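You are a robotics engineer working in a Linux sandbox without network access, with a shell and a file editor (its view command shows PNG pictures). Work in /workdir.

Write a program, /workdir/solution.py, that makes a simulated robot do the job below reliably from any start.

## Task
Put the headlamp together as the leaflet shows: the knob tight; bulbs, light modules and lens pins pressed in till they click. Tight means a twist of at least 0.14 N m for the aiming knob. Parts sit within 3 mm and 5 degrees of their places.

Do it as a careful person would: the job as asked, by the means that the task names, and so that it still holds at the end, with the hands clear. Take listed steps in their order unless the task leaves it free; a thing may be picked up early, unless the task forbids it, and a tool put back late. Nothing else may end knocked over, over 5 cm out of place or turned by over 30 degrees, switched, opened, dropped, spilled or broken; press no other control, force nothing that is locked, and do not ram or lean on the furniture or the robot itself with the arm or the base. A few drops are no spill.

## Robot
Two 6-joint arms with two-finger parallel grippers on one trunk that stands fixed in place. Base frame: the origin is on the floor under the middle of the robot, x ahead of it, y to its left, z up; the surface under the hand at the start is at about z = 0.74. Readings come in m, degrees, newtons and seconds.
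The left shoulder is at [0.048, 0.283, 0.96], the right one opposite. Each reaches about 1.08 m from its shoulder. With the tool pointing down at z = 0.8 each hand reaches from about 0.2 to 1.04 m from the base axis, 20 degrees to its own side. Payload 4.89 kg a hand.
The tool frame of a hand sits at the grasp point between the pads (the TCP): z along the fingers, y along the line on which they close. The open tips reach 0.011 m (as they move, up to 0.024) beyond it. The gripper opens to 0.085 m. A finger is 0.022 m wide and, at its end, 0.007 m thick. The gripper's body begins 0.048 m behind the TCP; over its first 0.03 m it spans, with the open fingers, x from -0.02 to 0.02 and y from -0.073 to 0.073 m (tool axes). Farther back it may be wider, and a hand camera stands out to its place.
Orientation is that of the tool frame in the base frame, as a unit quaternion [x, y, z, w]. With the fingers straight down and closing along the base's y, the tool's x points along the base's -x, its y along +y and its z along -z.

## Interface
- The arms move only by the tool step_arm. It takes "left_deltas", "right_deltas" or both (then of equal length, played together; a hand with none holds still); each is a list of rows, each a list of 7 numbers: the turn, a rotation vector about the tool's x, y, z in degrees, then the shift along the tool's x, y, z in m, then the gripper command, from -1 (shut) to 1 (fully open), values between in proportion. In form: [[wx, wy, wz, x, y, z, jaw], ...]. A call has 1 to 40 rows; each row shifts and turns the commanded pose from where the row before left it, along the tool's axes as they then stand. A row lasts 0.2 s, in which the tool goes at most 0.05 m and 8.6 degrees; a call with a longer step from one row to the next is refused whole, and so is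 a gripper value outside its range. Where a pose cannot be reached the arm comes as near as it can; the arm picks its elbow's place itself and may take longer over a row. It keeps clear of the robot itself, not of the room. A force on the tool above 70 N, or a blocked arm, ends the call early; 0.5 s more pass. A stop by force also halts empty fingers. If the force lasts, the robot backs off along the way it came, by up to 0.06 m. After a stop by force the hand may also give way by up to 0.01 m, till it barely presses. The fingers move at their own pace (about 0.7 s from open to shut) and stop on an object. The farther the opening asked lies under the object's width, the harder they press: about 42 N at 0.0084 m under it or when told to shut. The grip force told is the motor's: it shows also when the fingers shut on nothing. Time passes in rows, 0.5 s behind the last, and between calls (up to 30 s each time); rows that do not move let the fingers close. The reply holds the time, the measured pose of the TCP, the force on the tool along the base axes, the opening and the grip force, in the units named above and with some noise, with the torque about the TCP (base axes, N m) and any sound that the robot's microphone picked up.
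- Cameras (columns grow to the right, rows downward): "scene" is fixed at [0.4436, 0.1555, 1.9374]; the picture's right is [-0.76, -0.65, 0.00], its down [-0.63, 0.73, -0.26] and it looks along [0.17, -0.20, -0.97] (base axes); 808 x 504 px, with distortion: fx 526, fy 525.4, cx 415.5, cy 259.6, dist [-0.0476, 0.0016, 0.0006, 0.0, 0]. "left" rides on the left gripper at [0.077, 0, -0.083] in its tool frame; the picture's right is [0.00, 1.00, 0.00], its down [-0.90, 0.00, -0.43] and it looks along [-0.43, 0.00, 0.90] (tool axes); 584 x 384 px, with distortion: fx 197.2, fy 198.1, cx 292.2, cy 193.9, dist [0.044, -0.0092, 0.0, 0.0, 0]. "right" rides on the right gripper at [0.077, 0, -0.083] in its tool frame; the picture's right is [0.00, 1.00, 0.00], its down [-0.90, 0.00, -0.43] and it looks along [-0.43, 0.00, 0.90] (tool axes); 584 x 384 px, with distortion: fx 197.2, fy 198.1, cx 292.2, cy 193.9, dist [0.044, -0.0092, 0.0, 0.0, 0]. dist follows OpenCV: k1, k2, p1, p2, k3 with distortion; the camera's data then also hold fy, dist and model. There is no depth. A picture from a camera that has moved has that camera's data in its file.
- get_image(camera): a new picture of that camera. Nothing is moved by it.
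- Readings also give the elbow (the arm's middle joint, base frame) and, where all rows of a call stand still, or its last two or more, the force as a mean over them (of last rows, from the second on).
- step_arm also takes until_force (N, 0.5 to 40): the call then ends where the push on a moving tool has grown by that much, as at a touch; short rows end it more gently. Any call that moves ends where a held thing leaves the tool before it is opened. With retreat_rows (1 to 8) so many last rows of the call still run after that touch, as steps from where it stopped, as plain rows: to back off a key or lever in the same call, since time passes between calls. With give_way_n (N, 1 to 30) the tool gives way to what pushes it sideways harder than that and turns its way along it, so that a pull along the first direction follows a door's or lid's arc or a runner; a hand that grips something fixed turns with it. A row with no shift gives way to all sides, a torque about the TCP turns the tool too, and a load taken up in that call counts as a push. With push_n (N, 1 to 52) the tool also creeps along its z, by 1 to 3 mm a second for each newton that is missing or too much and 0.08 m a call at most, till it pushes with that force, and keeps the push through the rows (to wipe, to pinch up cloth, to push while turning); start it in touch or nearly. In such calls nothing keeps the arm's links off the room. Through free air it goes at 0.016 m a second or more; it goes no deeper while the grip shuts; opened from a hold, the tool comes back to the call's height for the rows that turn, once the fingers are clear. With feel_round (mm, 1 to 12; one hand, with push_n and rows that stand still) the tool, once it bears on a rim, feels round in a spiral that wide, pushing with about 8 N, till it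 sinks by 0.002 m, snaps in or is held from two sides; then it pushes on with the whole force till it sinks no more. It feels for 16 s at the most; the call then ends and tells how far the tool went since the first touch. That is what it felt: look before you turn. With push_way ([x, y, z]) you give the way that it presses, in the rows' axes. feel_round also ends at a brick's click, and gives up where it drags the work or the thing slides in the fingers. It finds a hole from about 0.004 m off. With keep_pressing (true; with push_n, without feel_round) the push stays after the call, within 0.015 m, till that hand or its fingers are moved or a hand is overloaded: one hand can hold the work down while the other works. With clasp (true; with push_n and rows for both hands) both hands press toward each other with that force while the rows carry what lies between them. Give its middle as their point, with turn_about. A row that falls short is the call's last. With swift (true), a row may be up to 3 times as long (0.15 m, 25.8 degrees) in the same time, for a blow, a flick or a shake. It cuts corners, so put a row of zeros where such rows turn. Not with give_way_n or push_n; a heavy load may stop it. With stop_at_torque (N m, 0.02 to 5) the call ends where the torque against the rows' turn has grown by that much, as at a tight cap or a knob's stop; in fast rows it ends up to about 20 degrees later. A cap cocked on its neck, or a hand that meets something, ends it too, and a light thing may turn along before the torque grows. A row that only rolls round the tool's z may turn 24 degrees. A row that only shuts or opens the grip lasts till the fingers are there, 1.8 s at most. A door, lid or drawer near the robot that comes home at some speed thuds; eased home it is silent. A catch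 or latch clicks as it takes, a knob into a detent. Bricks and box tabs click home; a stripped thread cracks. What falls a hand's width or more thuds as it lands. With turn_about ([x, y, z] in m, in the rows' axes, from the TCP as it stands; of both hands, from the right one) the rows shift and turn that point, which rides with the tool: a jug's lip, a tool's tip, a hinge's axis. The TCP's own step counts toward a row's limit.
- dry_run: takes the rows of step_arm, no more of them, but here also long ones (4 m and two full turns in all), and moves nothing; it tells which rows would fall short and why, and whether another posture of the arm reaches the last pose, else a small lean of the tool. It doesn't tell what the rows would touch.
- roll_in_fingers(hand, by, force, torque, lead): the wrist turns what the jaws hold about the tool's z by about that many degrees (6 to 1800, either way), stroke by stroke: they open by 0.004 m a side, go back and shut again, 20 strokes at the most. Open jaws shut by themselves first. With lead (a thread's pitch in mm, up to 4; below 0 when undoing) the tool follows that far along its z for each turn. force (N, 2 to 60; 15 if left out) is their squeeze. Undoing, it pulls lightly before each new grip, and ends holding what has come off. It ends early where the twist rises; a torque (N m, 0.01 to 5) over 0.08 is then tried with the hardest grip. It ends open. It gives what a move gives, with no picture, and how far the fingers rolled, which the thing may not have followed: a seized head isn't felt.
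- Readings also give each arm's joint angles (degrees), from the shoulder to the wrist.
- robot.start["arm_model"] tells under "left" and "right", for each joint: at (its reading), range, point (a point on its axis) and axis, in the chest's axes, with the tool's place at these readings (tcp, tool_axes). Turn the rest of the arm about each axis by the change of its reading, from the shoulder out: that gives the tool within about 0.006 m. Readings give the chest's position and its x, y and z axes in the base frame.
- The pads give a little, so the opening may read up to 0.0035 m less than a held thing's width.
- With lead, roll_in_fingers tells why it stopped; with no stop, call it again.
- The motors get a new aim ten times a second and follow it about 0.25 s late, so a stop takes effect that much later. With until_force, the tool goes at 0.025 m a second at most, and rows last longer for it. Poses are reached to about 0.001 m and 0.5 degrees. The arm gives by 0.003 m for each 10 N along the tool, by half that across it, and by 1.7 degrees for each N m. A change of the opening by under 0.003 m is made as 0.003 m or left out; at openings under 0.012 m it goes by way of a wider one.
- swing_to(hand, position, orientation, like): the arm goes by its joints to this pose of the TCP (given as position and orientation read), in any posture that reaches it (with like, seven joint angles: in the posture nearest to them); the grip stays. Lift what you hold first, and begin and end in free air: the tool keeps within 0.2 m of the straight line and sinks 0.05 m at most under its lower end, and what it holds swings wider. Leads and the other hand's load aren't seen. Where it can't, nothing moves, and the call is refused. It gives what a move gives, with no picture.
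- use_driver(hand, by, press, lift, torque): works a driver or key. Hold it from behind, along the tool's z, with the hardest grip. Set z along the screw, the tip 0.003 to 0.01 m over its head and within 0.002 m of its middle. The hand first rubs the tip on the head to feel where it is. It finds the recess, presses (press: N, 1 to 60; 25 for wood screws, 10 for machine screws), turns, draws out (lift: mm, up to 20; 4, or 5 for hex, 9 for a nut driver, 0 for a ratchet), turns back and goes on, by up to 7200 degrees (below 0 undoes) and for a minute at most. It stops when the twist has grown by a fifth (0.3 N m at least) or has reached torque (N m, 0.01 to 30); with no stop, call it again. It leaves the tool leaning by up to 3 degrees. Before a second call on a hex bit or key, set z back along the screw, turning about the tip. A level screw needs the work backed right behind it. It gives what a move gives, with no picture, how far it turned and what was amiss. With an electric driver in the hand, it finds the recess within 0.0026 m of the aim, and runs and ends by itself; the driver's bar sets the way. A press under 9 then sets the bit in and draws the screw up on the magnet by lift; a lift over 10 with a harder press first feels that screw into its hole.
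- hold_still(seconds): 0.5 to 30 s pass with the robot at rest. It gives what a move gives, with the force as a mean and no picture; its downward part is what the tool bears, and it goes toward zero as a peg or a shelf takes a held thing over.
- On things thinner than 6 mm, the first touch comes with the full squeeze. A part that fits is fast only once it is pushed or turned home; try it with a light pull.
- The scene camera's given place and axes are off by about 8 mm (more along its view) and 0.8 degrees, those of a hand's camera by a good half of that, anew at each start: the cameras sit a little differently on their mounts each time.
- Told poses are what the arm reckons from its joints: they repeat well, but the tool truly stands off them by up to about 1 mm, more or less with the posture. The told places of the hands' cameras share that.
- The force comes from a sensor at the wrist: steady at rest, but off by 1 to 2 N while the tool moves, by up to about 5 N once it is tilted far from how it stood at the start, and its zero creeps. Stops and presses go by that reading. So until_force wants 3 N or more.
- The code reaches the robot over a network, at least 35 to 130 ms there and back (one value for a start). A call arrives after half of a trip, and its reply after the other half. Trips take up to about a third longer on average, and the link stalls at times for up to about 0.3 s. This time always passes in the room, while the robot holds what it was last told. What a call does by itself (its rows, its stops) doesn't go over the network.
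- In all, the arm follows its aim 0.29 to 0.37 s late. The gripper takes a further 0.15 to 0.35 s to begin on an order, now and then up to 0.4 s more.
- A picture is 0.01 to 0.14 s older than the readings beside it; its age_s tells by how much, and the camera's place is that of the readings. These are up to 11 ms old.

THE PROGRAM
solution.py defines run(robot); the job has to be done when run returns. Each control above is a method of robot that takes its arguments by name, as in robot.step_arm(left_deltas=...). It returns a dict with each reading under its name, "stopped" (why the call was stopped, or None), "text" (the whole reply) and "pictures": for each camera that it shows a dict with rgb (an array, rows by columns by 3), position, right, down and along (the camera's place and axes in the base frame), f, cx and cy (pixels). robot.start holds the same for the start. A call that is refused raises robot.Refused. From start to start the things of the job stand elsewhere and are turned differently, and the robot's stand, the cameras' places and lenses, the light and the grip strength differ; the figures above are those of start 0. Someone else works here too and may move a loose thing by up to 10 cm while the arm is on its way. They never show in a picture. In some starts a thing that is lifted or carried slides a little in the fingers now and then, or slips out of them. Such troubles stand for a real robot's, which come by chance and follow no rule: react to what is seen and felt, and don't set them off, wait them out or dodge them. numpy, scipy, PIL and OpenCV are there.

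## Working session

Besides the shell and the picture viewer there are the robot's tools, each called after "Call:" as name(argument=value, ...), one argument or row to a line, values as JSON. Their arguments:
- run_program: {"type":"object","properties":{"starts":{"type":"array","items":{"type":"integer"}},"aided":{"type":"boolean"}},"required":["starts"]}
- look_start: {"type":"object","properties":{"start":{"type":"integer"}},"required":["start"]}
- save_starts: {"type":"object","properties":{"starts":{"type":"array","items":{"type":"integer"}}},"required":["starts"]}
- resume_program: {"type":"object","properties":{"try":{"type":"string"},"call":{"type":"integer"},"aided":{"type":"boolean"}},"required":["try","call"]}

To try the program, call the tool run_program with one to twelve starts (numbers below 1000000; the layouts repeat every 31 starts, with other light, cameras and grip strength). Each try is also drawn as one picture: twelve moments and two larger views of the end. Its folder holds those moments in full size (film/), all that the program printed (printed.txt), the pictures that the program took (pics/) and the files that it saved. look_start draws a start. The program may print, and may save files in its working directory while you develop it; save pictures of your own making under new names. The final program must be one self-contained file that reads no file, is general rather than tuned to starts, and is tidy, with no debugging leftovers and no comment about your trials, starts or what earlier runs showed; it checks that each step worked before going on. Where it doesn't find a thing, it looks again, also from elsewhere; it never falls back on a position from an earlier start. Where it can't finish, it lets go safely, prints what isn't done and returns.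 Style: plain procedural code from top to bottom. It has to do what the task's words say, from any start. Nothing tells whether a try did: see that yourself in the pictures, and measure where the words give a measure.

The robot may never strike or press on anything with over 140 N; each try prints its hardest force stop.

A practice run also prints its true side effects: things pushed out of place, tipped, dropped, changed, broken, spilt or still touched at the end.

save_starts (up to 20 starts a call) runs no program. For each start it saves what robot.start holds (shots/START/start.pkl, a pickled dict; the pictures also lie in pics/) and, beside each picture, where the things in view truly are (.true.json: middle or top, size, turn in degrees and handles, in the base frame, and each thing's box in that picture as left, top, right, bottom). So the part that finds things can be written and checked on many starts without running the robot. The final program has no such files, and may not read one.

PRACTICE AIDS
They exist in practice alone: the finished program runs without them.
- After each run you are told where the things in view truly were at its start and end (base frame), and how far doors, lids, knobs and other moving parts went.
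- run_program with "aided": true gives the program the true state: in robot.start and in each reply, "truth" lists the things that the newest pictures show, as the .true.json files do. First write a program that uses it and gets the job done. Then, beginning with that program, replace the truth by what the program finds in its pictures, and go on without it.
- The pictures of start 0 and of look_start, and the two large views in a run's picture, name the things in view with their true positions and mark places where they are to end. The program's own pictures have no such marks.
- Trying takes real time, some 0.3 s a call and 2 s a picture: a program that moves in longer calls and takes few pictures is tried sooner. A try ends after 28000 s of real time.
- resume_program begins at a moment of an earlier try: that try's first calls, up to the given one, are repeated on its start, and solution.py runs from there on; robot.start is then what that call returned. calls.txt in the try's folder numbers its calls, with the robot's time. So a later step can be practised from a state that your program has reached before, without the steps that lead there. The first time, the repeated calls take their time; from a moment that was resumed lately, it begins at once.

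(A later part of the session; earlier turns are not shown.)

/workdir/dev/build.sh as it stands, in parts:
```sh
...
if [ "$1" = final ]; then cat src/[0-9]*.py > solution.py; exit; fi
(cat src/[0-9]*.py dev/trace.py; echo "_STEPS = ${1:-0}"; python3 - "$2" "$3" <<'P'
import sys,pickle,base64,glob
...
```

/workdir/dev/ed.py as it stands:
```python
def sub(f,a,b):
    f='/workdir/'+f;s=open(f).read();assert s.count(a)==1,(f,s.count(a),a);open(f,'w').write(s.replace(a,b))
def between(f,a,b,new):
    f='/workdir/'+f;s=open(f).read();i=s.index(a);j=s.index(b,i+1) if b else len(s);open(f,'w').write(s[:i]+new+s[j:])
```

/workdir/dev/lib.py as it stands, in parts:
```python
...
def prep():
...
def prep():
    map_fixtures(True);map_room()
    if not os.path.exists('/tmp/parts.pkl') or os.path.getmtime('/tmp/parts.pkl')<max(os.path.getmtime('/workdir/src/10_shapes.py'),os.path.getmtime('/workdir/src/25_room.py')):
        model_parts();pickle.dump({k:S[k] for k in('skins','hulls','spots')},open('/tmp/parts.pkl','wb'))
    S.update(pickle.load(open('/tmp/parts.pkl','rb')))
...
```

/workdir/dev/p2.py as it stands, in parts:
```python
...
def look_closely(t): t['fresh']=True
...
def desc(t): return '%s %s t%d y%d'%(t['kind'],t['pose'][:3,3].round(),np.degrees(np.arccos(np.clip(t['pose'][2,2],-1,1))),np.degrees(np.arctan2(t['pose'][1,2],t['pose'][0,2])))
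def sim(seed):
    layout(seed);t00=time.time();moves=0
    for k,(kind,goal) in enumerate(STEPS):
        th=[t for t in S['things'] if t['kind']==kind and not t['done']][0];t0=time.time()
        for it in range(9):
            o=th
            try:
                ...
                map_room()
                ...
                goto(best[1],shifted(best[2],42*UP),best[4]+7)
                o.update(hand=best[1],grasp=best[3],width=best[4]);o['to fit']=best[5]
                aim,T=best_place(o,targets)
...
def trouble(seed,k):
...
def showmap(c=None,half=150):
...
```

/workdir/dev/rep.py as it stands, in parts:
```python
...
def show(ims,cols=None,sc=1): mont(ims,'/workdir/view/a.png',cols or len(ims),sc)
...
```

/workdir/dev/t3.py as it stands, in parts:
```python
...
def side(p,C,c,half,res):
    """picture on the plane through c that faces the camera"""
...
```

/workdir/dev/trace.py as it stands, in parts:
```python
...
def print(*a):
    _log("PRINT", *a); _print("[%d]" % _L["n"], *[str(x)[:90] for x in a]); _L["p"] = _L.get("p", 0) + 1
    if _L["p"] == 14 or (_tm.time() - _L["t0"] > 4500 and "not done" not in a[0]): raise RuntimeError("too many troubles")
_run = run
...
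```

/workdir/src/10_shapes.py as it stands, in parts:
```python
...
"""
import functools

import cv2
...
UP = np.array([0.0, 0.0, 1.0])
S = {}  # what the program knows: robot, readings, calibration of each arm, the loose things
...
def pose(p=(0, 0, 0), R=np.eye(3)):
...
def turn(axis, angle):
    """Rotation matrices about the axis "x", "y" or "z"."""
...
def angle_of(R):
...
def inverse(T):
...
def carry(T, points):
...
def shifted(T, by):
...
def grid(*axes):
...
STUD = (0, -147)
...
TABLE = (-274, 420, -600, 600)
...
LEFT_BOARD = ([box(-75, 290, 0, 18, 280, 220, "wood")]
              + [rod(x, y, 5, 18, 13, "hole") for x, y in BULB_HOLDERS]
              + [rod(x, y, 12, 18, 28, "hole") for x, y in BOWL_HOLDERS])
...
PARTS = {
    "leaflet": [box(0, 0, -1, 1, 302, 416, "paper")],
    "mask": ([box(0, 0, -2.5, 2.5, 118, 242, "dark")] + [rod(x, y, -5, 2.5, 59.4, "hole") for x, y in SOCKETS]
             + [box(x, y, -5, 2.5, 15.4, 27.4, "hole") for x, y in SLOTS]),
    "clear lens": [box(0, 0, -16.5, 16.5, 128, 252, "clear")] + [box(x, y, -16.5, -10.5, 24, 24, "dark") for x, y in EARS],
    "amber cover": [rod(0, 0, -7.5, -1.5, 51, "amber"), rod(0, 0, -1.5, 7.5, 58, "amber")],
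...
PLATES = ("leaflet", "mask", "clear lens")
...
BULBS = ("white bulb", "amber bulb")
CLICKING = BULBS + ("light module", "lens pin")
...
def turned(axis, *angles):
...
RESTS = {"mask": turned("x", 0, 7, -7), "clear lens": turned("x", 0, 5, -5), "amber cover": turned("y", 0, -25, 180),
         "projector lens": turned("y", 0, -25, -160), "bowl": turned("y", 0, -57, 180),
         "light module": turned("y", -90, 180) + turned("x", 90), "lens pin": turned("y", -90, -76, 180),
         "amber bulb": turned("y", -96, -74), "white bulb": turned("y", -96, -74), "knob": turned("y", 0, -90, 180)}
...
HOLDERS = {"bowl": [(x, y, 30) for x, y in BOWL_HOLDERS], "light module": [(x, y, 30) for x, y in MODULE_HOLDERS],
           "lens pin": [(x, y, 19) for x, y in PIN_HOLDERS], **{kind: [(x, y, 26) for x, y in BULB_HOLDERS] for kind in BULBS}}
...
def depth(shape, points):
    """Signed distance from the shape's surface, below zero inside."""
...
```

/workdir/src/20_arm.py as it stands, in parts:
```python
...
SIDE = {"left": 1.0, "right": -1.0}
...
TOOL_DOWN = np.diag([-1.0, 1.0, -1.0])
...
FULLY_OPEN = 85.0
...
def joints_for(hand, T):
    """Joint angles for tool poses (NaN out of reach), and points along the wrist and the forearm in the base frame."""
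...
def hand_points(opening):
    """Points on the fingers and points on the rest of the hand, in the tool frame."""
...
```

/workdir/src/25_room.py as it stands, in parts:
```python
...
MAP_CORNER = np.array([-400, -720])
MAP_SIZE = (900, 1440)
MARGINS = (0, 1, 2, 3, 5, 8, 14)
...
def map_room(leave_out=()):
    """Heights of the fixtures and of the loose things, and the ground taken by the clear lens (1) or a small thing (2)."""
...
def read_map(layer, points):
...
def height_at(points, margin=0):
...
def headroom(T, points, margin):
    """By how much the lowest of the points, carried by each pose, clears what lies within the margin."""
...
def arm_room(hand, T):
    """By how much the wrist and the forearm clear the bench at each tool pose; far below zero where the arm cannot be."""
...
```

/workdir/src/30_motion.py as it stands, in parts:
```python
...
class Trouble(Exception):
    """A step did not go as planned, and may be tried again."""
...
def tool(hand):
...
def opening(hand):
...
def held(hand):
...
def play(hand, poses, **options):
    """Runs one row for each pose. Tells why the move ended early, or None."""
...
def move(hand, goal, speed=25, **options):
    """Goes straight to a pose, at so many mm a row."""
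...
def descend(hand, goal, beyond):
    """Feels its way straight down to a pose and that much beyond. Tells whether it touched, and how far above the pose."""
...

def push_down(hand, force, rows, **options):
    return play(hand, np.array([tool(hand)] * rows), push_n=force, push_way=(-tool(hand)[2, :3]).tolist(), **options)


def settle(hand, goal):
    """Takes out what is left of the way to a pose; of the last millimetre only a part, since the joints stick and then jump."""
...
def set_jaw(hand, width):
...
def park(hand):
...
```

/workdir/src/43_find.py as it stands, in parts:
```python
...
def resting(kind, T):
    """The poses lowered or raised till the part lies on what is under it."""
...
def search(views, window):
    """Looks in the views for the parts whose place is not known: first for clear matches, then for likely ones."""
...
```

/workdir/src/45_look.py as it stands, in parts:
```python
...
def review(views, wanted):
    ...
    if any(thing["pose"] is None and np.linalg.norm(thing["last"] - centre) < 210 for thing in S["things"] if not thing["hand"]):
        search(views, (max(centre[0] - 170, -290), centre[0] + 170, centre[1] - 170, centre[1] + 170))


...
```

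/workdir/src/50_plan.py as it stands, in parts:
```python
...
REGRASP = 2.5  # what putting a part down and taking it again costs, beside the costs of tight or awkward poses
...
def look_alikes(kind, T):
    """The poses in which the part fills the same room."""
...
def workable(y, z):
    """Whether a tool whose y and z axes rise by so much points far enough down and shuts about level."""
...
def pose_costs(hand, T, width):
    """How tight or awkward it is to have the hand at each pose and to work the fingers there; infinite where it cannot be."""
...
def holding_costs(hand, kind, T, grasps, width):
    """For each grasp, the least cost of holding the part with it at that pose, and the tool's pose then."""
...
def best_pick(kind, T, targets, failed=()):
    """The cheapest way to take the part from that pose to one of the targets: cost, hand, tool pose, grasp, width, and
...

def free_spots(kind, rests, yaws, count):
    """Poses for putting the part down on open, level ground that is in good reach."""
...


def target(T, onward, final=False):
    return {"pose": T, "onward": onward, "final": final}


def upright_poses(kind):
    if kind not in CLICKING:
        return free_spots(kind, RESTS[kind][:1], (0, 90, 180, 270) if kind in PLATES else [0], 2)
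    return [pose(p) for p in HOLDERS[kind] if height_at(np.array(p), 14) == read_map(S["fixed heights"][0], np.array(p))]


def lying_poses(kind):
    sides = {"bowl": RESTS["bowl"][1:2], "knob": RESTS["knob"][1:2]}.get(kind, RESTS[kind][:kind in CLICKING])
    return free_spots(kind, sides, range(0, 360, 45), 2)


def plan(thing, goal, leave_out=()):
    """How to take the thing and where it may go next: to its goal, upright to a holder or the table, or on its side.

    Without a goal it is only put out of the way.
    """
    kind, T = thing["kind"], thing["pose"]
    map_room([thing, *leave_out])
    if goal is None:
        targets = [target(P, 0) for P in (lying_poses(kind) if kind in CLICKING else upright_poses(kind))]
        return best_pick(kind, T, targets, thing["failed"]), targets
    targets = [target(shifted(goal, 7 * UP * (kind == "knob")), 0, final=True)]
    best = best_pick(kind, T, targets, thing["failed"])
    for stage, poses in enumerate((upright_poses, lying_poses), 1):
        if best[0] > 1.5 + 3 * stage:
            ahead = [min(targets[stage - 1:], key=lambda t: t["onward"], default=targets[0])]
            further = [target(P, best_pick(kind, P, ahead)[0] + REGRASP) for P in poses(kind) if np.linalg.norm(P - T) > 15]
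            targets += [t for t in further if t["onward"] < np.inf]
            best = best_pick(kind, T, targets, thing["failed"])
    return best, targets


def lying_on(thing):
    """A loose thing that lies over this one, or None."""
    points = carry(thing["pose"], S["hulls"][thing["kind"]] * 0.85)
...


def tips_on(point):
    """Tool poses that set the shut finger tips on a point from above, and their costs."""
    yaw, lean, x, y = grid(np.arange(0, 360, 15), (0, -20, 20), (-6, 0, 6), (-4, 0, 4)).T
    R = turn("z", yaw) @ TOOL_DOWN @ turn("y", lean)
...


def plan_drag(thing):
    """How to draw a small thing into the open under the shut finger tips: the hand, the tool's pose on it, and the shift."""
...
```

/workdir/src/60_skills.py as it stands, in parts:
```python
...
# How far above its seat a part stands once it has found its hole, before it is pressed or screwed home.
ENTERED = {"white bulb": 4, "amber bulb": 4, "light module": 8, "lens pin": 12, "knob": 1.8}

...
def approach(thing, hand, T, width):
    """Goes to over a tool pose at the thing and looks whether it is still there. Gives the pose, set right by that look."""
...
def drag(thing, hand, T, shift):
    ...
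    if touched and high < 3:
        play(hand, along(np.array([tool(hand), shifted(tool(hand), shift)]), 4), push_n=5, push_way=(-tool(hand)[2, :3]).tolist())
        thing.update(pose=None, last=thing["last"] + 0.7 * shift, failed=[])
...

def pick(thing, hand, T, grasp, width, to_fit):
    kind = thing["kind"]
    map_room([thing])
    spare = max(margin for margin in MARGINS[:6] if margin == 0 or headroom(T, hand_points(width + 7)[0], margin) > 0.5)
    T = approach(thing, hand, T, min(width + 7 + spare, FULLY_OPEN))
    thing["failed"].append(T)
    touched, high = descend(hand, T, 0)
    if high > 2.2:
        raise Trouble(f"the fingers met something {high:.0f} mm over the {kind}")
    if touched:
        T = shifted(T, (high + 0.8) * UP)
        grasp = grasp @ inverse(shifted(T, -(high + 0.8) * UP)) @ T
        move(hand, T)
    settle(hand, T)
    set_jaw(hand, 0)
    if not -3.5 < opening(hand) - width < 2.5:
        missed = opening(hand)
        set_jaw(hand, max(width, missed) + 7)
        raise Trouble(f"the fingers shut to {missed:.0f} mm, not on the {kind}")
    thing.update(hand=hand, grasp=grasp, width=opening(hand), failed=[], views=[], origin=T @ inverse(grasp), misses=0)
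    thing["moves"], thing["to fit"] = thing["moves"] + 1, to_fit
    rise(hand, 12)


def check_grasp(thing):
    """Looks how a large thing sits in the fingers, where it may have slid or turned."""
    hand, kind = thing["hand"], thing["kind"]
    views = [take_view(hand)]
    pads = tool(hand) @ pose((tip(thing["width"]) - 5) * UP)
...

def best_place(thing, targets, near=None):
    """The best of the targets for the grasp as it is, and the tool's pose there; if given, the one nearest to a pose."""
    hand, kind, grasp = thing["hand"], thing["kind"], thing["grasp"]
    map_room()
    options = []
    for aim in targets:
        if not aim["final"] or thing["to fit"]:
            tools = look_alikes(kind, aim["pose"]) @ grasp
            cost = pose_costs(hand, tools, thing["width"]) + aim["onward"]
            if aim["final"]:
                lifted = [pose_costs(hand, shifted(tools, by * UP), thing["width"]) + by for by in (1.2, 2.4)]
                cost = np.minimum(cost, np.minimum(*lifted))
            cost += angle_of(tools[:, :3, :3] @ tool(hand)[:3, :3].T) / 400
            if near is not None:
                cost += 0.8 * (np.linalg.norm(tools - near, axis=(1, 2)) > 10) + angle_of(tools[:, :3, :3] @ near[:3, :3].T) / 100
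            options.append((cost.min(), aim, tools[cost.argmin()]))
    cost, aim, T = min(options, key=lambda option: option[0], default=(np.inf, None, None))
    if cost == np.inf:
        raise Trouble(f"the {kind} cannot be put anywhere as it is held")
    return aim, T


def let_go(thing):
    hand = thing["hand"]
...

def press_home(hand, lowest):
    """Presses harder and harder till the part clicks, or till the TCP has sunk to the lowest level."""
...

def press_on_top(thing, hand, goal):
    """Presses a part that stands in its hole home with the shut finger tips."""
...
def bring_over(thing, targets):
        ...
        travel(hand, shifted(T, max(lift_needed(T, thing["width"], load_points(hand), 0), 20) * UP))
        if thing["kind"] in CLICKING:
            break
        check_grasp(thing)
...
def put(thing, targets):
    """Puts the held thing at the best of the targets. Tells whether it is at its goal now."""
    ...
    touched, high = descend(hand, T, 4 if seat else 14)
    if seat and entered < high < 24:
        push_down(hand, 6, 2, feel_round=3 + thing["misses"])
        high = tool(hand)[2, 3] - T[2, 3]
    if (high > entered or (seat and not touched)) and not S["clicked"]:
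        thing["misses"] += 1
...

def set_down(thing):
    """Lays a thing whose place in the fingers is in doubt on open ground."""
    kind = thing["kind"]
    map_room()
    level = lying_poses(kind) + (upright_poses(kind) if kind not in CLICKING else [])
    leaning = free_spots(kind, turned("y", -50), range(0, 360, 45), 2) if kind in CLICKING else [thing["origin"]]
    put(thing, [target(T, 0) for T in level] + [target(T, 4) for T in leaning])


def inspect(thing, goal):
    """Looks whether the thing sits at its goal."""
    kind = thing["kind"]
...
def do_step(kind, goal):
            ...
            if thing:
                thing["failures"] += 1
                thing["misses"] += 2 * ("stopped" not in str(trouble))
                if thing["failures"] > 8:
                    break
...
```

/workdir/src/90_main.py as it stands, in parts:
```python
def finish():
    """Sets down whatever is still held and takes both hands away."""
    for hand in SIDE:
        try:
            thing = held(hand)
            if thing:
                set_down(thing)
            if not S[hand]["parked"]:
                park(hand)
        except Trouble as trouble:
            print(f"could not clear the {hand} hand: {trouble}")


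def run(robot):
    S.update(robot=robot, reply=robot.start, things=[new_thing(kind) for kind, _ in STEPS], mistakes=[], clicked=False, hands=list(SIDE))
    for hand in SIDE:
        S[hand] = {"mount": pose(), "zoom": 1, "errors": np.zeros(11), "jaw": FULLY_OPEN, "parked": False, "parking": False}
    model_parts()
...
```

```bash
cd /workdir; python3 - <<'E'
exec(open('dev/ed.py').read())
between('src/50_plan.py','def free_spots','def target(','''def choose_spots(x, y, z, worth, count, apart):
    """The worthiest of the places that are in good reach, well apart from each other."""
    points = np.stack([x, y, z], -1)[worth > -np.inf].astype(float)
    above = pose(points + 50 * UP, TOOL_DOWN)
    arms = sum((arm_room(hand, above) > 0) & (joints_for(hand, above)[0][:, 2] > 45) for hand in S["hands"])
    worth = np.where(arms > 0, 0.4 * arms + worth[worth > -np.inf] - np.hypot(*points[:, :2].T) / 600, -np.inf)
    spots = []
    while len(spots) < count and worth.max(initial=-np.inf) > -np.inf:
        spots.append(points[worth.argmax()])
        worth[np.linalg.norm(points - spots[-1], axis=1) < apart] = -np.inf
    return spots


def free_spots(kind, rests, yaws):
    """Poses for putting a small part down on open, level ground."""
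    x, y = np.mgrid[:MAP_SIZE[0]:5, :MAP_SIZE[1]:5] + MAP_CORNER[:, None, None]
    heights = S["heights"][MARGINS.index(3), ::5, ::5]
    board = (heights == LEFT_BOARD[0][4]) & (x < -75)
    table = (heights == 0) & (x > TABLE[0] + 10) & (x < 150) & (abs(y) < TABLE[3] - 10)
    room = np.maximum(*(cv2.erode(ground.astype(np.uint8), np.ones((19, 19), np.uint8)) for ground in (board, table)))
    worth = np.where(room, 2 * cv2.blur((board | table).astype(np.float32), (37, 37)), -np.inf)
    return [resting(kind, pose(p, turn("z", yaw) @ R)) for p in choose_spots(x, y, heights, worth, 2, 130) for R in rests for yaw in yaws]


def plate_spots(kind):
    """Poses in which a plate lies level and well borne, clear of the small things and of the holders that are still needed."""
    x, y = np.mgrid[:MAP_SIZE[0]:5, :MAP_SIZE[1]:5] + MAP_CORNER[:, None, None]
    heights = np.ascontiguousarray(S["heights"][0, ::5, ::5])
    near = S["heights"][MARGINS.index(5), ::5, ::5]
    barred = (S["taken"][::5, ::5] > (kind == "mask")) | (near > 55) | (abs(y) > TABLE[3]) | (x < TABLE[0] - 25) | (x > 190)
    barred |= (abs(x + 180) < 70) & (abs(y + 300) < 125)
    if any(thing["kind"] in BULBS and not thing["done"] for thing in S["things"]):
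        barred |= (abs(x + 60) < 40) & (abs(y - 290) < 100)
    clearance = cv2.distanceTransform((S["taken"][::5, ::5] < 2).astype(np.uint8), cv2.DIST_L2, 3) * 5
    poses = []
    for yaw in (0, 90):
        a, b = np.roll((12, 24) if kind == "mask" else (18, 26), yaw // 90)
        under = np.ones((2 * a + 1, 2 * b + 1), np.uint8)
        top = cv2.dilate(np.ascontiguousarray(near), under)
        fine = cv2.dilate(barred.astype(np.uint8), under) == 0
        for i, j in grid([-1, 1], [-1, 1]):
            quarter = (np.arange(-a, a + 1)[:, None] * i > 3) & (np.arange(-b, b + 1) * j > 3)
            fine &= cv2.dilate(heights, quarter.astype(np.uint8)) > top - 1.5
        worth = np.where(fine, np.minimum(cv2.erode(clearance, under), 60) / 20 - (top > 30), -np.inf)
        spots = choose_spots(x, y, top + 2.5 - PARTS[kind][0][3], worth, 3, 90)
        poses += [pose(p, turn("z", yaw + half)) for p in spots for half in (0, 180)]
    return poses


''')
between('src/50_plan.py','def upright_poses','def lying_on','''def upright_poses(kind):
    if kind not in CLICKING:
        return plate_spots(kind) if kind in PLATES else free_spots(kind, RESTS[kind][:1], [0])
    return [pose(p) for p in HOLDERS[kind] if height_at(np.array(p), 14) == read_map(S["fixed heights"][0], np.array(p))]


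def lying_poses(kind):
    sides = {"bowl": RESTS["bowl"][1:2], "knob": RESTS["knob"][1:2]}.get(kind, RESTS[kind][:kind in CLICKING])
    return free_spots(kind, sides, range(0, 360, 45))


def plan(thing, goal, leave_out=()):
    """How to take the thing and where it may go next: to its goal, upright to a holder or the table, or on its side.

    Without a goal it is only put out of the way.
    """
    kind, T = thing["kind"], thing["pose"]
    map_room([thing, *leave_out])
    if goal is None:
        poses = lying_poses(kind) if kind in CLICKING else upright_poses(kind) + lying_poses(kind)
        targets = [target(P, 2.0 * (P[2, 2] < 0.9)) for P in poses if np.linalg.norm(P[:3, 3] - T[:3, 3]) > 60]
        return best_pick(kind, T, targets, thing["failed"]), targets
    targets = [target(shifted(goal, 7 * UP * (kind == "knob")), 0, final=True)]
    best = best_pick(kind, T, targets, thing["failed"])
    for stage, poses in enumerate((upright_poses, lying_poses), 1):
        if best[0] > 1.5 + 3 * stage:
            ahead = [min(targets[stage - 1:], key=lambda t: t["onward"], default=targets[0])]
            further = [target(P, best_pick(kind, P, ahead)[0] + REGRASP) for P in poses(kind) if np.linalg.norm(P - T) > 15]
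            targets += [t for t in further if t["onward"] < np.inf]
            best = best_pick(kind, T, targets, thing["failed"])
    return best, targets


''')
between('src/50_plan.py','def plan_drag',None,'''def taking_costs(thing, shifts):
    """About what it costs to get the fingers round the thing after each shift."""
    costs = np.full(len(shifts), np.inf)
    for family in S["grasps"][thing["kind"]]:
        tools = look_alikes(thing["kind"], thing["pose"])[:, None] @ family["poses"][::5]
        a, g = np.nonzero(workable(tools[..., 2, 1] * 3, tools[..., 2, 2]))
        moved = shifted(tools[a, g], shifts[:, None]).reshape(-1, 4, 4)
        for hand in S["hands"]:
            cost = pose_costs(hand, moved, family["width"]).reshape(len(shifts), -1) + family["cost"][::5][g]
            costs = np.minimum(costs, cost.min(1, initial=np.inf))
    return costs


def plan_drag(thing, leave_out=()):
    """How to draw a small thing under the shut finger tips to where it is easier to take: hand, tool pose, shift; or None."""
    map_room([thing, *leave_out])
    points = carry(thing["pose"], S["skins"][thing["kind"]])
    hull = carry(thing["pose"], S["hulls"][thing["kind"]] * 0.9)
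    tools, costs = tips_on(points[points[:, 2] > points[:, 2].max() - 0.7].mean(0))
    rooms = np.array([arm_room(hand, tools) - 30 * S[hand]["parked"] for hand in S["hands"]])
    costs = np.where(rooms.max(0) > 0, costs, np.inf)
    blocked = (S["heights"][0] > points[:, 2].min() + 4) | (S["heights"][0] < 0)
    clearance = cv2.distanceTransform(1 - blocked.astype(np.uint8), cv2.DIST_L2, 3)
    options = []
    for way in turn("z", np.arange(0, 360, 22.5))[:, :, 0]:
        open_way = costs.copy()
        for length in range(0, 121, 5):
            moved = hull + length * way
            i = np.flatnonzero(np.isfinite(open_way))
            open_way[i[headroom(shifted(tools[i], length * way), np.concatenate(hand_points(0)), 1) < 1]] = np.inf
            if ((height_at(moved) > np.maximum(moved[:, 2], height_at(hull)) + 1).any() or height_at(moved.mean(0) + 15 * way) < 0
                    or open_way.min() == np.inf):
                break
            if length in (10, 15, 20, 30, 40, 55, 70, 90, 120):
                options.append((open_way.min() + length / 40 - min(read_map(clearance, moved).min(), 24) / 8, open_way.argmin(), length * way))
    taking = taking_costs(thing, np.array([np.zeros(3)] + [option[2] for option in options]))
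    totals = [(cost + option[0], *option[1:]) for cost, option in zip(taking[1:], options) if cost < taking[0] - 1.5]
    if not totals:
        return None
    _, i, shift = min(totals, key=lambda total: total[0])
    return S["hands"][rooms[:, i].argmax()], tools[i], shift


def next_move(thing, goal, levels=3):
    """The thing to move next, with its pick and targets: this one, or one that is in its way. No targets: it is to be dragged."""
    blockers, best = [lying_on(thing)], (np.inf,)
    if blockers[0] is None:
        best, targets = plan(thing, goal)
        if best[0] < 14:
            return thing, best, targets
        draggable = thing["kind"] not in PLATES and thing["drags"] < 4
        drag = draggable and plan_drag(thing)
        if drag:
            return thing, drag, None
        others = [other for other in S["things"] if other is not thing and other["pose"] is not None and not other["done"]]
        gaps = [depth(PARTS[other["kind"]], carry(inverse(other["pose"]), thing["last"])) for other in others]
        near = [others[i] for i in np.argsort(gaps)[:3] if gaps[i] < 70]
        blockers = [other for other in near if plan(thing, goal, [other])[0][0] < min(best[0] - 3, 18)]
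        if best[0] == np.inf:
            blockers += [other for other in near if draggable and plan_drag(thing, [other])] + near
    for blocker in blockers[:4 * (levels > 0)]:
        if not blocker["fresh"]:
            look_closely(blocker)
        if blocker["pose"] is None:
            return next_move(thing, goal, levels - 1)
        if blocker["moves"] < 4:
            with contextlib.suppress(Trouble):
                return next_move(blocker, None, levels - 1)
    if best[0] == np.inf:
        raise Trouble(f"the {thing['kind']} cannot be taken where it lies")
    return thing, best, targets


''')
sub('src/10_shapes.py','import functools\n','import contextlib\nimport functools\n')
sub('src/60_skills.py','range(0, 360, 45), 2) if','range(0, 360, 45)) if')
sub('dev/p2.py',"o.update(hand=best[1],grasp=best[3],width=best[4]);","o.update(hand=best[1],grasp=best[3],width=best[4],moves=o['moves']+1);")
E
rm /tmp/trouble_*; export OMP_NUM_THREADS=1 OPENBLAS_NUM_THREADS=1; python3 -c "
exec(open('dev/lib.py').read());S['things']=[];prep()"; (timeout 500 python3 dev/p2.py 5 13 22 9 3 18 > /tmp/o1.txt 2>&1 &  timeout 500 python3 dev/p2.py 14 24 25 19 10 30 > /tmp/o2.txt 2>&1; wait); cat /tmp/o1.txt /tmp/o2.txt | cut -c1-200
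```

```text
5  white bulb [-228.  358.    8.] t96 y104 cost 13.7 left w39 lean 90 tilt 11 -> [-170.  355.   26.] 
5 DRAG light module [-85.  -7.   7.] t90 y93 left [-8. 18.  0.]
5  lens pin [ 164. -163.   16.] t180 y-50 cost 13.0 right w6 lean 135 tilt 45 -> [-170.  -95.    8.] 
5 moves 37 18s
13 DRAG white bulb [-230.  274.    8.] t96 y112 left [-20.   0.   0.]
13 DRAG light module [-94. -32.   7.] t90 y83 right [ 0. 20.  0.]
13  lens pin [ -25. -258.   16.] t180 y-80 cost 12.9 right w6 lean 135 tilt 45 -> [-170.  130.    8.] 
13 moves 40 22s
22  white bulb [ -6. 169.   8.] t96 y177 cost 12.7 left w39 lean 90 tilt 6 -> [-170.  345.   26.] 
22 moves 40 21s
9  light module [-245. -402.    7.] t90 y-79 cost 12.5 right w48 lean 90 tilt 14 -> [-170.  330.   25.] 
9  lens pin [ -78. -118.    8.] t90 y99 cost 17.4 right w31 lean 90 tilt 30 -> [-170.  260.   26.] 
9  lens pin [ 144. -466.   16.] t180 y-57 cost 15.1 right w6 lean 150 tilt 29 -> [-170.  260.   26.] 
9 moves 39 17s
3 BLOCK bowl [132. 309.  18.] t0 y0 cost 0.0 left w58 lean 0 tilt 0 -> [-170.  240.   36.] for knob [ 83. 297.  10.] t180 y-100
3 TROUBLE the knob cannot be taken where it lies knob [ 83. 297.  10.] t180 y-100
3 DRAG light module [ -43. -142.   15.] t90 y169 left [-37. -15.   0.]
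3 DRAG lens pin [-88.  -9.   7.] t76 y-114 left [-28.  11.   0.]
3 moves 34 21s
18 DRAG white bulb [-101.  108.    8.] t96 y101 left [ 8. 18.  0.]
18 moves 41 21s
14 DRAG light module [ -89. -116.    7.] t90 y-110 left [-15. -37.   0.]
14 DRAG lens pin [  88. -115.    8.] t90 y66 right [55.  0.  0.]
14 DRAG lens pin [110. -73.   7.] t76 y-108 right [ 37. -15.   0.]
14 BLOCK lens pin [146. -89.   7.] t76 y-108 cost 2.5 right w16 lean 75 tilt 1 -> [-170.  130.    8.] for lens pin [98. -4. 16.] t180 y-146
14 TROUBLE the lens pin cannot be taken where it lies lens pin [98. -4. 16.] t180 y-146
14 moves 36 37s
24  white bulb [-20. 144.   8.] t96 y9 cost 12.7 right w39 lean 90 tilt 7 -> [-170.  315.   26.] 
24 TROUBLE the lens pin cannot be taken where it lies lens pin [-87.  26.   8.] t90 y71
24 moves 34 18s
25 TROUBLE the knob cannot be taken where it lies knob [-260. -388.   13.] t90 y99
25 DRAG white bulb [ 78. 348.   8.] t96 y-103 left [30.  0.  0.]
25  white bulb [-226.  338.    8.] t96 y94 cost 13.0 left w39 lean 90 tilt 6 -> [-170.  340.   26.] 
25  light module [-110. -333.    7.] t90 y-80 cost 13.3 right w48 lean 90 tilt 14 -> [-170.  330.   25.] 
25  light module [-111. -264.    7.] t90 y66 cost 13.3 left w51 lean 96 tilt 14 -> [-170.  330.   25.] 
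25 BLOCK lens pin [-204. -106.   27.] t90 y-165 cost 2.3 left w16 lean 90 tilt 0 -> [-170.  225.   26.] for mask [-175.    0.   16.] t0 y0
25 moves 37 22s
19 moves 40 13s
10  lens pin [149. 307.  16.] t180 y-149 cost 12.8 left w6 lean 135 tilt 45 -> [-170.  130.    8.] 
10 moves 37 18s
30  light module [-253. -323.    7.] t90 y-94 cost 13.0 right w51 lean 90 tilt 0 -> [  45. -480.    7.] 
30 DRAG lens pin [-203. -422.    8.] t90 y-150 left [ 11. -28.   0.]
30 DRAG lens pin [ -12. -382.    8.] t90 y-157 left [-11. -28.   0.]
30 moves 36 19s
```

```bash
cd /workdir; python3 - <<'E'
exec(open('dev/ed.py').read())
between('src/50_plan.py','def plan(thing','def lying_on','''def plan(thing, goal, leave_out=()):
    """How to take the thing and where it may go next: to its goal, upright, on its side, or as it lies but in the open.

    Without a goal it is only put out of the way.
    """
    kind, T = thing["kind"], thing["pose"]
    map_room([thing, *leave_out])
    stages = [upright_poses, lying_poses, lambda kind: free_spots(kind, [T[:3, :3]] * (kind not in PLATES), range(0, 360, 90))]
    if goal is None:
        targets = [target(P, 2 * stage) for stage, poses in enumerate(stages[kind in CLICKING:]) for P in poses(kind)
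                   if np.linalg.norm(P[:3, 3] - T[:3, 3]) > 60]
        return best_pick(kind, T, targets, thing["failed"]), targets
    targets = [target(shifted(goal, 7 * UP * (kind == "knob")), 0, final=True)]
    best, ahead = best_pick(kind, T, targets, thing["failed"]), list(targets)
    for poses, enough in zip(stages, (4.5, 7.5, 14)):
        if best[0] > enough:
            further = [target(P, best_pick(kind, P, ahead)[0] + REGRASP) for P in poses(kind) if np.linalg.norm(P - T) > 15]
            further = sorted((t for t in further if t["onward"] < np.inf), key=lambda t: t["onward"])
            targets, ahead = targets + further, ahead + further[:1 if len(ahead) == 1 else 4]
            best = best_pick(kind, T, targets, thing["failed"])
    return best, targets


''')
sub('src/50_plan.py','''        if best[0] < 14:
            return thing, best, targets
''','''        if best[0] - min(t["onward"] for t in targets if t["onward"] >= best[6]) < 6.5:
            return thing, best, targets
''') if 0 else None
E
rm /tmp/trouble_*; export OMP_NUM_THREADS=1 OPENBLAS_NUM_THREADS=1; (timeout 560 python3 dev/p2.py 3 14 0 1 2 4 6 7 8 11 12 15 16 > /tmp/o1.txt 2>&1 &  timeout 560 python3 dev/p2.py 24 25 17 20 21 23 26 27 28 29 > /tmp/o2.txt 2>&1; wait); cat /tmp/o1.txt /tmp/o2.txt | grep -v "moves\|cost 1[23]\." | cut -c1-200
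```

```text
3 DRAG light module [ -43. -142.   15.] t90 y169 left [-37. -15.   0.]
3 DRAG lens pin [-88.  -9.   7.] t76 y-114 left [-28.  11.   0.]
14 DRAG light module [ -89. -116.    7.] t90 y-110 left [-15. -37.   0.]
14 DRAG lens pin [  88. -115.    8.] t90 y66 right [55.  0.  0.]
14  lens pin [98. -4. 16.] t180 y-146 cost 16.1 right w16 lean 180 tilt 0 -> [-170.  130.   16.] 
14 DRAG lens pin [110. -73.   7.] t76 y-108 right [ 37. -15.   0.]
2 DRAG white bulb [ 79. 249.   8.] t96 y-72 left [ 21. -21.   0.]
4 DRAG amber bulb [ -2. 149.   8.] t96 y-27 left [120.   0.   0.]
4 BLOCK lens pin [-172. -124.   23.] t90 y-179 cost 0.1 right w16 lean 90 tilt 0 -> [ -35. -220.    8.] for amber cover [-168. -116.    8.] t0 y0
6 DRAG light module [  32. -178.    7.] t90 y-20 left [90.  0.  0.]
7 DRAG white bulb [-229.  231.    8.] t96 y111 left [-20.   0.   0.]
11 DRAG light module [  91. -106.    7.] t90 y58 right [ 28. -28.   0.]
12 DRAG light module [ -87. -126.    7.] t90 y100 left [-37. -15.   0.]
16 DRAG white bulb [-226.  270.    8.] t96 y-81 left [-21. -21.   0.]
16 BLOCK light module [ -97. -144.    7.] t90 y144 cost 8.3 right w48 lean 90 tilt 0 -> [ -35. -230.    7.] for light module [ -87. -109.    7.] t90 y98
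16 DRAG light module [ -87. -109.    7.] t90 y98 left [-21. -51.   0.]
24 TROUBLE the lens pin cannot be taken where it lies lens pin [-87.  26.   8.] t90 y71
25 TROUBLE the knob cannot be taken where it lies knob [-260. -388.   13.] t90 y99
25 DRAG white bulb [ 78. 348.   8.] t96 y-103 left [30.  0.  0.]
25 BLOCK lens pin [-204. -106.   27.] t90 y-165 cost 0.3 left w16 lean 90 tilt 0 -> [-170.  225.   26.] for mask [-175.    0.   16.] t0 y0
21 DRAG light module [ -40. -181.    7.] t90 y170 left [-55.   0.   0.]
21 DRAG lens pin [-239. -308.    8.] t90 y109 left [-15.   0.   0.]
27 DRAG white bulb [ 84. 372.   8.] t96 y-79 left [15.  0.  0.]
27 DRAG white bulb [-228.  191.    8.] t96 y64 left [-21.  21.   0.]
27 DRAG amber bulb [-101.  167.    8.] t96 y-13 left [ -8. -18.   0.]
27 TROUBLE the lens pin cannot be taken where it lies lens pin [-79. -31.   8.] t90 y-94
28 DRAG white bulb [ 29. 143.   8.] t96 y-12 left [90.  0.  0.]
29 DRAG lens pin [103. -46.   7.] t76 y120 left [37. 15.  0.]
```

```bash
cd /workdir; ls /tmp/trouble_*; cat > /tmp/a.py <<'E'
exec(open('/workdir/dev/p2.py').read())
ims=[]
for f in sorted(glob.glob('/tmp/trouble_*')):
    seed,k=map(int,f[:-4].split('_')[1:]);th,goal=trouble(seed,k);ims.append(cv2.resize(showmap(th['last'],120),(400,400)))
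    print(seed,desc(th),S['bench'][:2,3]);map_room([th]);print(' taking',taking_costs(th,np.zeros((1,3))))
    P=carry(th['pose'],S['skins'][th['kind']]);tools,c=tips_on(P[P[:,2]>P[:,2].max()-.7].mean(0))
    print(' tips',[(arm_room(h,tools)>0).sum() for h in SIDE],(headroom(tools,np.concatenate(hand_points(0)),1)>1).sum())
    hull=carry(th['pose'],S['hulls'][th['kind']]*.9);print(height_at(hull).max())
show(ims)
E
python3 /tmp/a.py
```

```text
/tmp/trouble_24_15.pkl
/tmp/trouble_25_0.pkl
/tmp/trouble_27_16.pkl
24 lens pin [-87.  26.   8.] t90 y71 [ 655. -335.]
 taking [inf]
 tips [np.int64(480), np.int64(621)] 0
0.0
25 knob [-260. -388.   13.] t90 y99 [805.  20.]
 taking [1.18]
 tips [np.int64(247), np.int64(604)] 648
0.0
27 lens pin [-79. -31.   8.] t90 y-94 [750. 120.]
 taking [inf]
 tips [np.int64(615), np.int64(621)] 0
0.0Traceback (most recent call last):
  File "/tmp/a.py", line 9, in <module>
    show(ims)
    ^^^^
NameError: name 'show' is not defined
```

View /workdir/view/a.png

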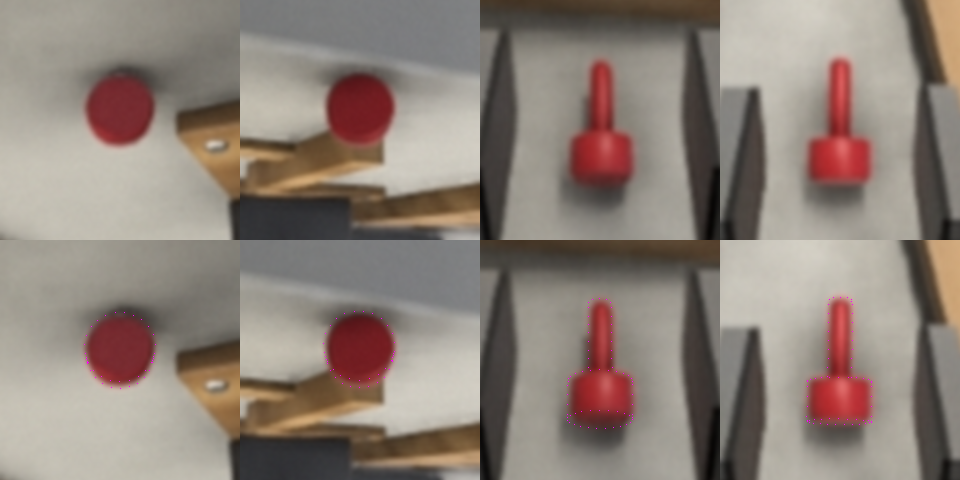

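```bash
cd /workdir; echo "def show(ims,cols=None,sc=1): mont(ims,'/workdir/view/a.png',cols or len(ims),sc)" >> dev/lib.py; cat > /tmp/a.py <<'E'
exec(open('/workdir/dev/p2.py').read())
th,goal=trouble(25,0);best,targets=plan(th,goal);print(best[0],len(targets))
print([desc(t) for t in S['things'] if np.linalg.norm(t['last'][:2]-STUD)<130])
f=S['grasps']['knob'][0];i=f['fitting']
for h in SIDE: print(holding_costs(h,'knob',targets[0]['pose'],f['poses'][i],26)[0])
show([showmap()])
E
python3 /tmp/a.py
```

```text
inf 1
['lens pin [ -86. -148.    8.] t90 y58']
[inf inf inf inf inf inf inf]
[0. 0. 0. 0. 0. 0. 0.]
```

View /workdir/view/a.png

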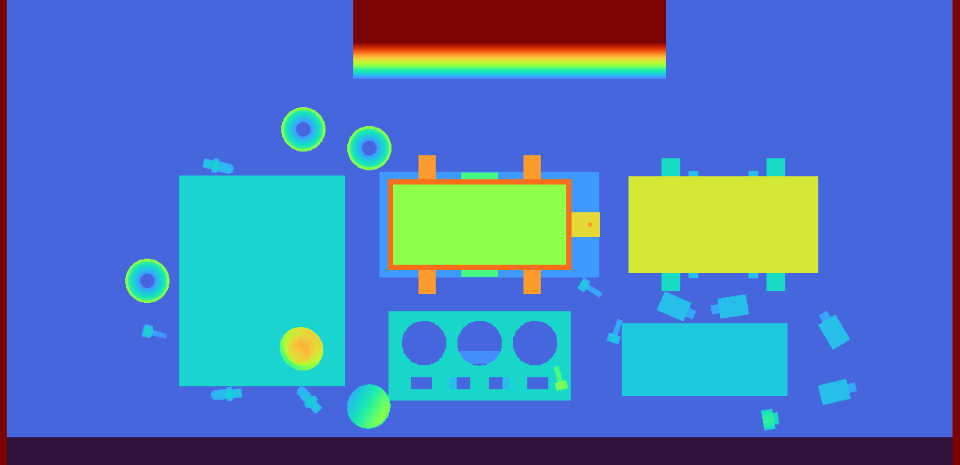

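```bash
cd /workdir; python3 - <<'E'
exec(open('dev/ed.py').read())
between('src/50_plan.py','def choose_spots','def free_spots','''def choose_spots(x, y, z, worth, apart):
    """The worthiest place that both arms reach well, and one more for each arm; all well apart."""
    points, worth = np.stack([x, y, z], -1)[worth > -np.inf].astype(float), worth[worth > -np.inf]
    above = pose(points + 50 * UP, TOOL_DOWN)
    reached = [(arm_room(hand, above) > 0) & (joints_for(hand, above)[0][:, 2] > 45) for hand in S["hands"]]
    worth = worth + 0.4 * sum(reached) - np.hypot(*points[:, :2].T) / 600
    spots = []
    for usable in [np.all(reached, 0)] + reached:
        for spot in spots:
            usable = usable & (np.linalg.norm(points - spot, axis=1) > apart)
        if usable.any():
            spots.append(points[usable][worth[usable].argmax()])
    return spots


''')
sub('src/50_plan.py','worth, 2, 130)','worth, 130)')
sub('src/50_plan.py','worth, 3, 90)','worth, 90)')
sub('src/50_plan.py','(0, -20, 20), (-6, 0, 6), (-4, 0, 4))','(0, -20, 20, -40, 40), (-6, 0, 6), (-4, 0, 4))')
between('src/60_skills.py','def pick(','def check_grasp','''def pick(thing, hand, T, grasp, width, to_fit):
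    kind = thing["kind"]
    map_room([thing])
    spare = max(margin for margin in MARGINS[:6] if margin == 0 or headroom(T, hand_points(width + 7)[0], margin) > 0.5)
    T = approach(thing, hand, T, min(width + 7 + spare, FULLY_OPEN))
    thing["failed"].append(T)
    touched, high = descend(hand, T, 0)
    if high > 2.2:
        raise Trouble(f"the fingers met something {high:.0f} mm over the {kind}")
    if touched:
        T = shifted(T, (high + 0.8) * UP)
        grasp = grasp @ inverse(shifted(T, -(high + 0.8) * UP)) @ T
        move(hand, T)
    settle(hand, T)
    set_jaw(hand, 0)
    shut = opening(hand)
    if not 3 < shut < width + 2.5:
        set_jaw(hand, min(max(width, shut) + 7, FULLY_OPEN))
        raise Trouble(f"the fingers shut to {shut:.0f} mm, not on the {kind}")
    thing.update(hand=hand, grasp=grasp, width=shut, views=[], origin=T @ inverse(grasp), misses=2 * (shut < width - 3.5))
    thing["moves"], thing["to fit"] = thing["moves"] + 1, to_fit
    if move(hand, shifted(tool(hand), 12 * UP), 4, until_force=25):
        let_go(thing)
        raise Trouble(f"the {kind} does not come up")
    thing["failed"] = []


''')
between('src/60_skills.py','def best_place','def let_go','''def best_place(thing, targets, near=None):
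    """The best of the targets for the grasp as it is, and the tool's pose there; if given, the one nearest to a pose."""
    hand, kind, grasp = thing["hand"], thing["kind"], thing["grasp"]
    map_room()
    options = []
    for aim in targets:
        if not aim["final"] or thing["to fit"]:
            tools = look_alikes(kind, aim["pose"]) @ grasp
            lifts = (0, 1.2, 2.4) if aim["final"] or aim["pose"][2, 2] > 0.99 and kind in CLICKING else (0, 1.2, 2.4, 5, 10)
            cost = np.min([pose_costs(hand, shifted(tools, by * UP), thing["width"]) + by for by in lifts], 0) + aim["onward"]
            cost += angle_of(tools[:, :3, :3] @ tool(hand)[:3, :3].T) / 400
            if near is not None:
                cost += 0.8 * (np.linalg.norm(tools - near, axis=(1, 2)) > 10) + angle_of(tools[:, :3, :3] @ near[:3, :3].T) / 100
            options.append((cost.min(), aim, tools[cost.argmin()]))
    cost, aim, T = min(options, key=lambda option: option[0], default=(np.inf, None, None))
    if cost == np.inf:
        raise Trouble(f"the {kind} cannot be put anywhere as it is held")
    return aim, T


''')
between('src/60_skills.py','def press_home','def press_on_top','''def stir(hand, level):
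    """Slides a pin that stands in the lens's ear round and round on the housing's, till the TCP has sunk to the level."""
    angles = np.arange(0, 1500, 30)
    spiral = (0.3 + angles / 650)[:, None] * turn("z", angles)[:, :, 0]
    for first in range(0, len(angles) - 3, 3):
        if tool(hand)[2, 3] > level:
            play(hand, shifted(tool(hand), spiral[first + 1:first + 4] - spiral[first]), push_n=5, push_way=straight_down(hand))


def press_home(hand, lowest):
    """Presses harder and harder, yielding sideways in between, till the part clicks or the TCP has sunk to the lowest level."""
    for force in (16, 28, 40, 52):
        if not S["clicked"] and tool(hand)[2, 3] > lowest:
            aside = S[hand]["bench"][:3, :3].T @ S["reply"][hand + "_contact_force"] * [1, 1, 0]
            give = np.clip(aside / 7, -2, 2) * (np.linalg.norm(aside) > 4)
            play(hand, np.array([shifted(tool(hand), give)] * 8), push_n=force, push_way=straight_down(hand))


''')
sub('src/30_motion.py','''def push_down(hand, force, rows, **options):
    return play(hand, np.array([tool(hand)] * rows), push_n=force, push_way=(-tool(hand)[2, :3]).tolist(), **options)
''','''def straight_down(hand):
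    return (-tool(hand)[2, :3]).tolist()
''')
sub('src/60_skills.py','push_way=(-tool(hand)[2, :3]).tolist())','push_way=straight_down(hand))')
sub('src/60_skills.py','"lens pin": 12,','"lens pin": 11,')
sub('src/60_skills.py','''        if thing["kind"] in CLICKING:
            break''','''        if thing["kind"] in CLICKING + ("knob",):
            break''')
sub('src/60_skills.py','''    if seat and entered < high < 24:
        push_down(hand, 6, 2, feel_round=3 + thing["misses"])
        high = tool(hand)[2, 3] - T[2, 3]
''','''    in_lens = 17 if aim["final"] and kind == "lens pin" else entered
    if seat and in_lens < high < 24:
        play(hand, np.array([tool(hand)] * 2), push_n=6, push_way=straight_down(hand), feel_round=3 + thing["misses"])
    if entered < tool(hand)[2, 3] - T[2, 3] < in_lens:
        stir(hand, T[2, 3] + entered)
    high = tool(hand)[2, 3] - T[2, 3]
''')
between('src/60_skills.py','def set_down','def inspect','''def set_down(thing):
    """Puts a thing whose place in the fingers is in doubt into a holder or on open ground."""
    kind = thing["kind"]
    map_room()
    level = lying_poses(kind) + (upright_poses(kind) if kind not in CLICKING or thing["misses"] == 2 and thing["to fit"] else [])
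    as_held = (tool(thing["hand"]) @ inverse(thing["grasp"]))[:3, :3]
    others = free_spots(kind, turned("y", -50) * (kind in CLICKING) + [as_held] * (kind not in PLATES), range(0, 360, 45))
    put(thing, [target(T, 0) for T in level] + [target(T, 4 + 4 * T[2, 2] ** 2) for T in others + [thing["origin"]] * (kind in PLATES)])


''')
between('src/90_main.py','def finish','def run(','''def finish():
    """Sets down whatever is still held and takes both hands away."""
    for hand in SIDE:
        try:
            with contextlib.suppress(Trouble):
                if held(hand):
                    set_down(held(hand))
            if held(hand):
                descend(hand, shifted(tool(hand), -200 * UP), 0)
                let_go(held(hand))
            if not S[hand]["parked"]:
                park(hand)
        except Trouble as trouble:
            print(f"could not clear the {hand} hand: {trouble}")


''')
E
rm /tmp/trouble_*; export OMP_NUM_THREADS=1 OPENBLAS_NUM_THREADS=1; (timeout 300 python3 dev/p2.py 24 25 27 > /tmp/o1.txt 2>&1 &  timeout 300 python3 dev/p2.py 53 49 54 > /tmp/o2.txt 2>&1; wait); cat /tmp/o1.txt /tmp/o2.txt | grep -v "cost 1[23]\." | cut -c1-200
```

```text
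24 DRAG lens pin [-87.  26.   8.] t90 y71 left [-21. -21.   0.]
24 moves 38 33s
25 DRAG white bulb [ 78. 348.   8.] t96 y-103 left [30.  0.  0.]
25 BLOCK lens pin [-204. -106.   27.] t90 y-165 cost 0.1 right w16 lean 90 tilt 0 -> [-170. -495.    8.] for mask [-175.    0.   16.] t0 y0
25 moves 39 25s
27 DRAG white bulb [ 84. 372.   8.] t96 y-79 left [15.  0.  0.]
27 DRAG white bulb [-228.  191.    8.] t96 y64 left [-21.  21.   0.]
27 TROUBLE the lens pin cannot be taken where it lies lens pin [-79. -31.   8.] t90 y-94
27 moves 33 25s
53 DRAG knob [-92.  31.  10.] t180 y-17 left [ -0. -30.   0.]
53 BLOCK lens pin [-133. -422.    8.] t90 y1 cost 4.2 right w31 lean 90 tilt 0 -> [-170.  345.   26.] for knob [-170. -495.   10.] t180 y-17
53 TROUBLE the knob cannot be taken where it lies knob [-170. -495.   10.] t180 y-17
53 moves 37 39s
49 DRAG white bulb [-100.  107.    8.] t96 y125 left [ 0. 30.  0.]
49 TROUBLE the light module cannot be taken where it lies light module [  43. -140.   15.] t90 y170
49 DRAG lens pin [ 17. 158.   7.] t76 y-161 left [90.  0.  0.]
49 moves 36 29s
54 DRAG light module [-175. -169.    7.] t90 y24 left [7. 7. 0.]
54 moves 37 21s
```

```bash
cd /workdir; python3 - <<'E'
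exec(open('dev/ed.py').read())
sub('src/45_look.py','''        search(views, (max(centre[0] - 170, -290), centre[0] + 170, centre[1] - 170, centre[1] + 170))''','''        far = 280 if wanted["kind"] in PLATES else 170
        search(views, (max(centre[0] - far, -290), centre[0] + far, centre[1] - far, centre[1] + far))''')
sub('src/60_skills.py','''                thing["failures"] += 1
''','''                thing["failures"] += 1
                thing["fresh"] = False
''')
sub('dev/trace.py','_L["p"] == 14','_L["p"] == 18')
sub('dev/trace.py','[str(x)[:90] for x in a]','[str(x).split(": ", 1)[-1][:60] for x in a]')
E
bash dev/build.sh; rm -f /tmp/trouble_*; export OMP_NUM_THREADS=1 OPENBLAS_NUM_THREADS=1; (nice python3 dev/p2.py $(seq 0 61) > /tmp/o1.txt 2>&1 &)
```

```text
built
```

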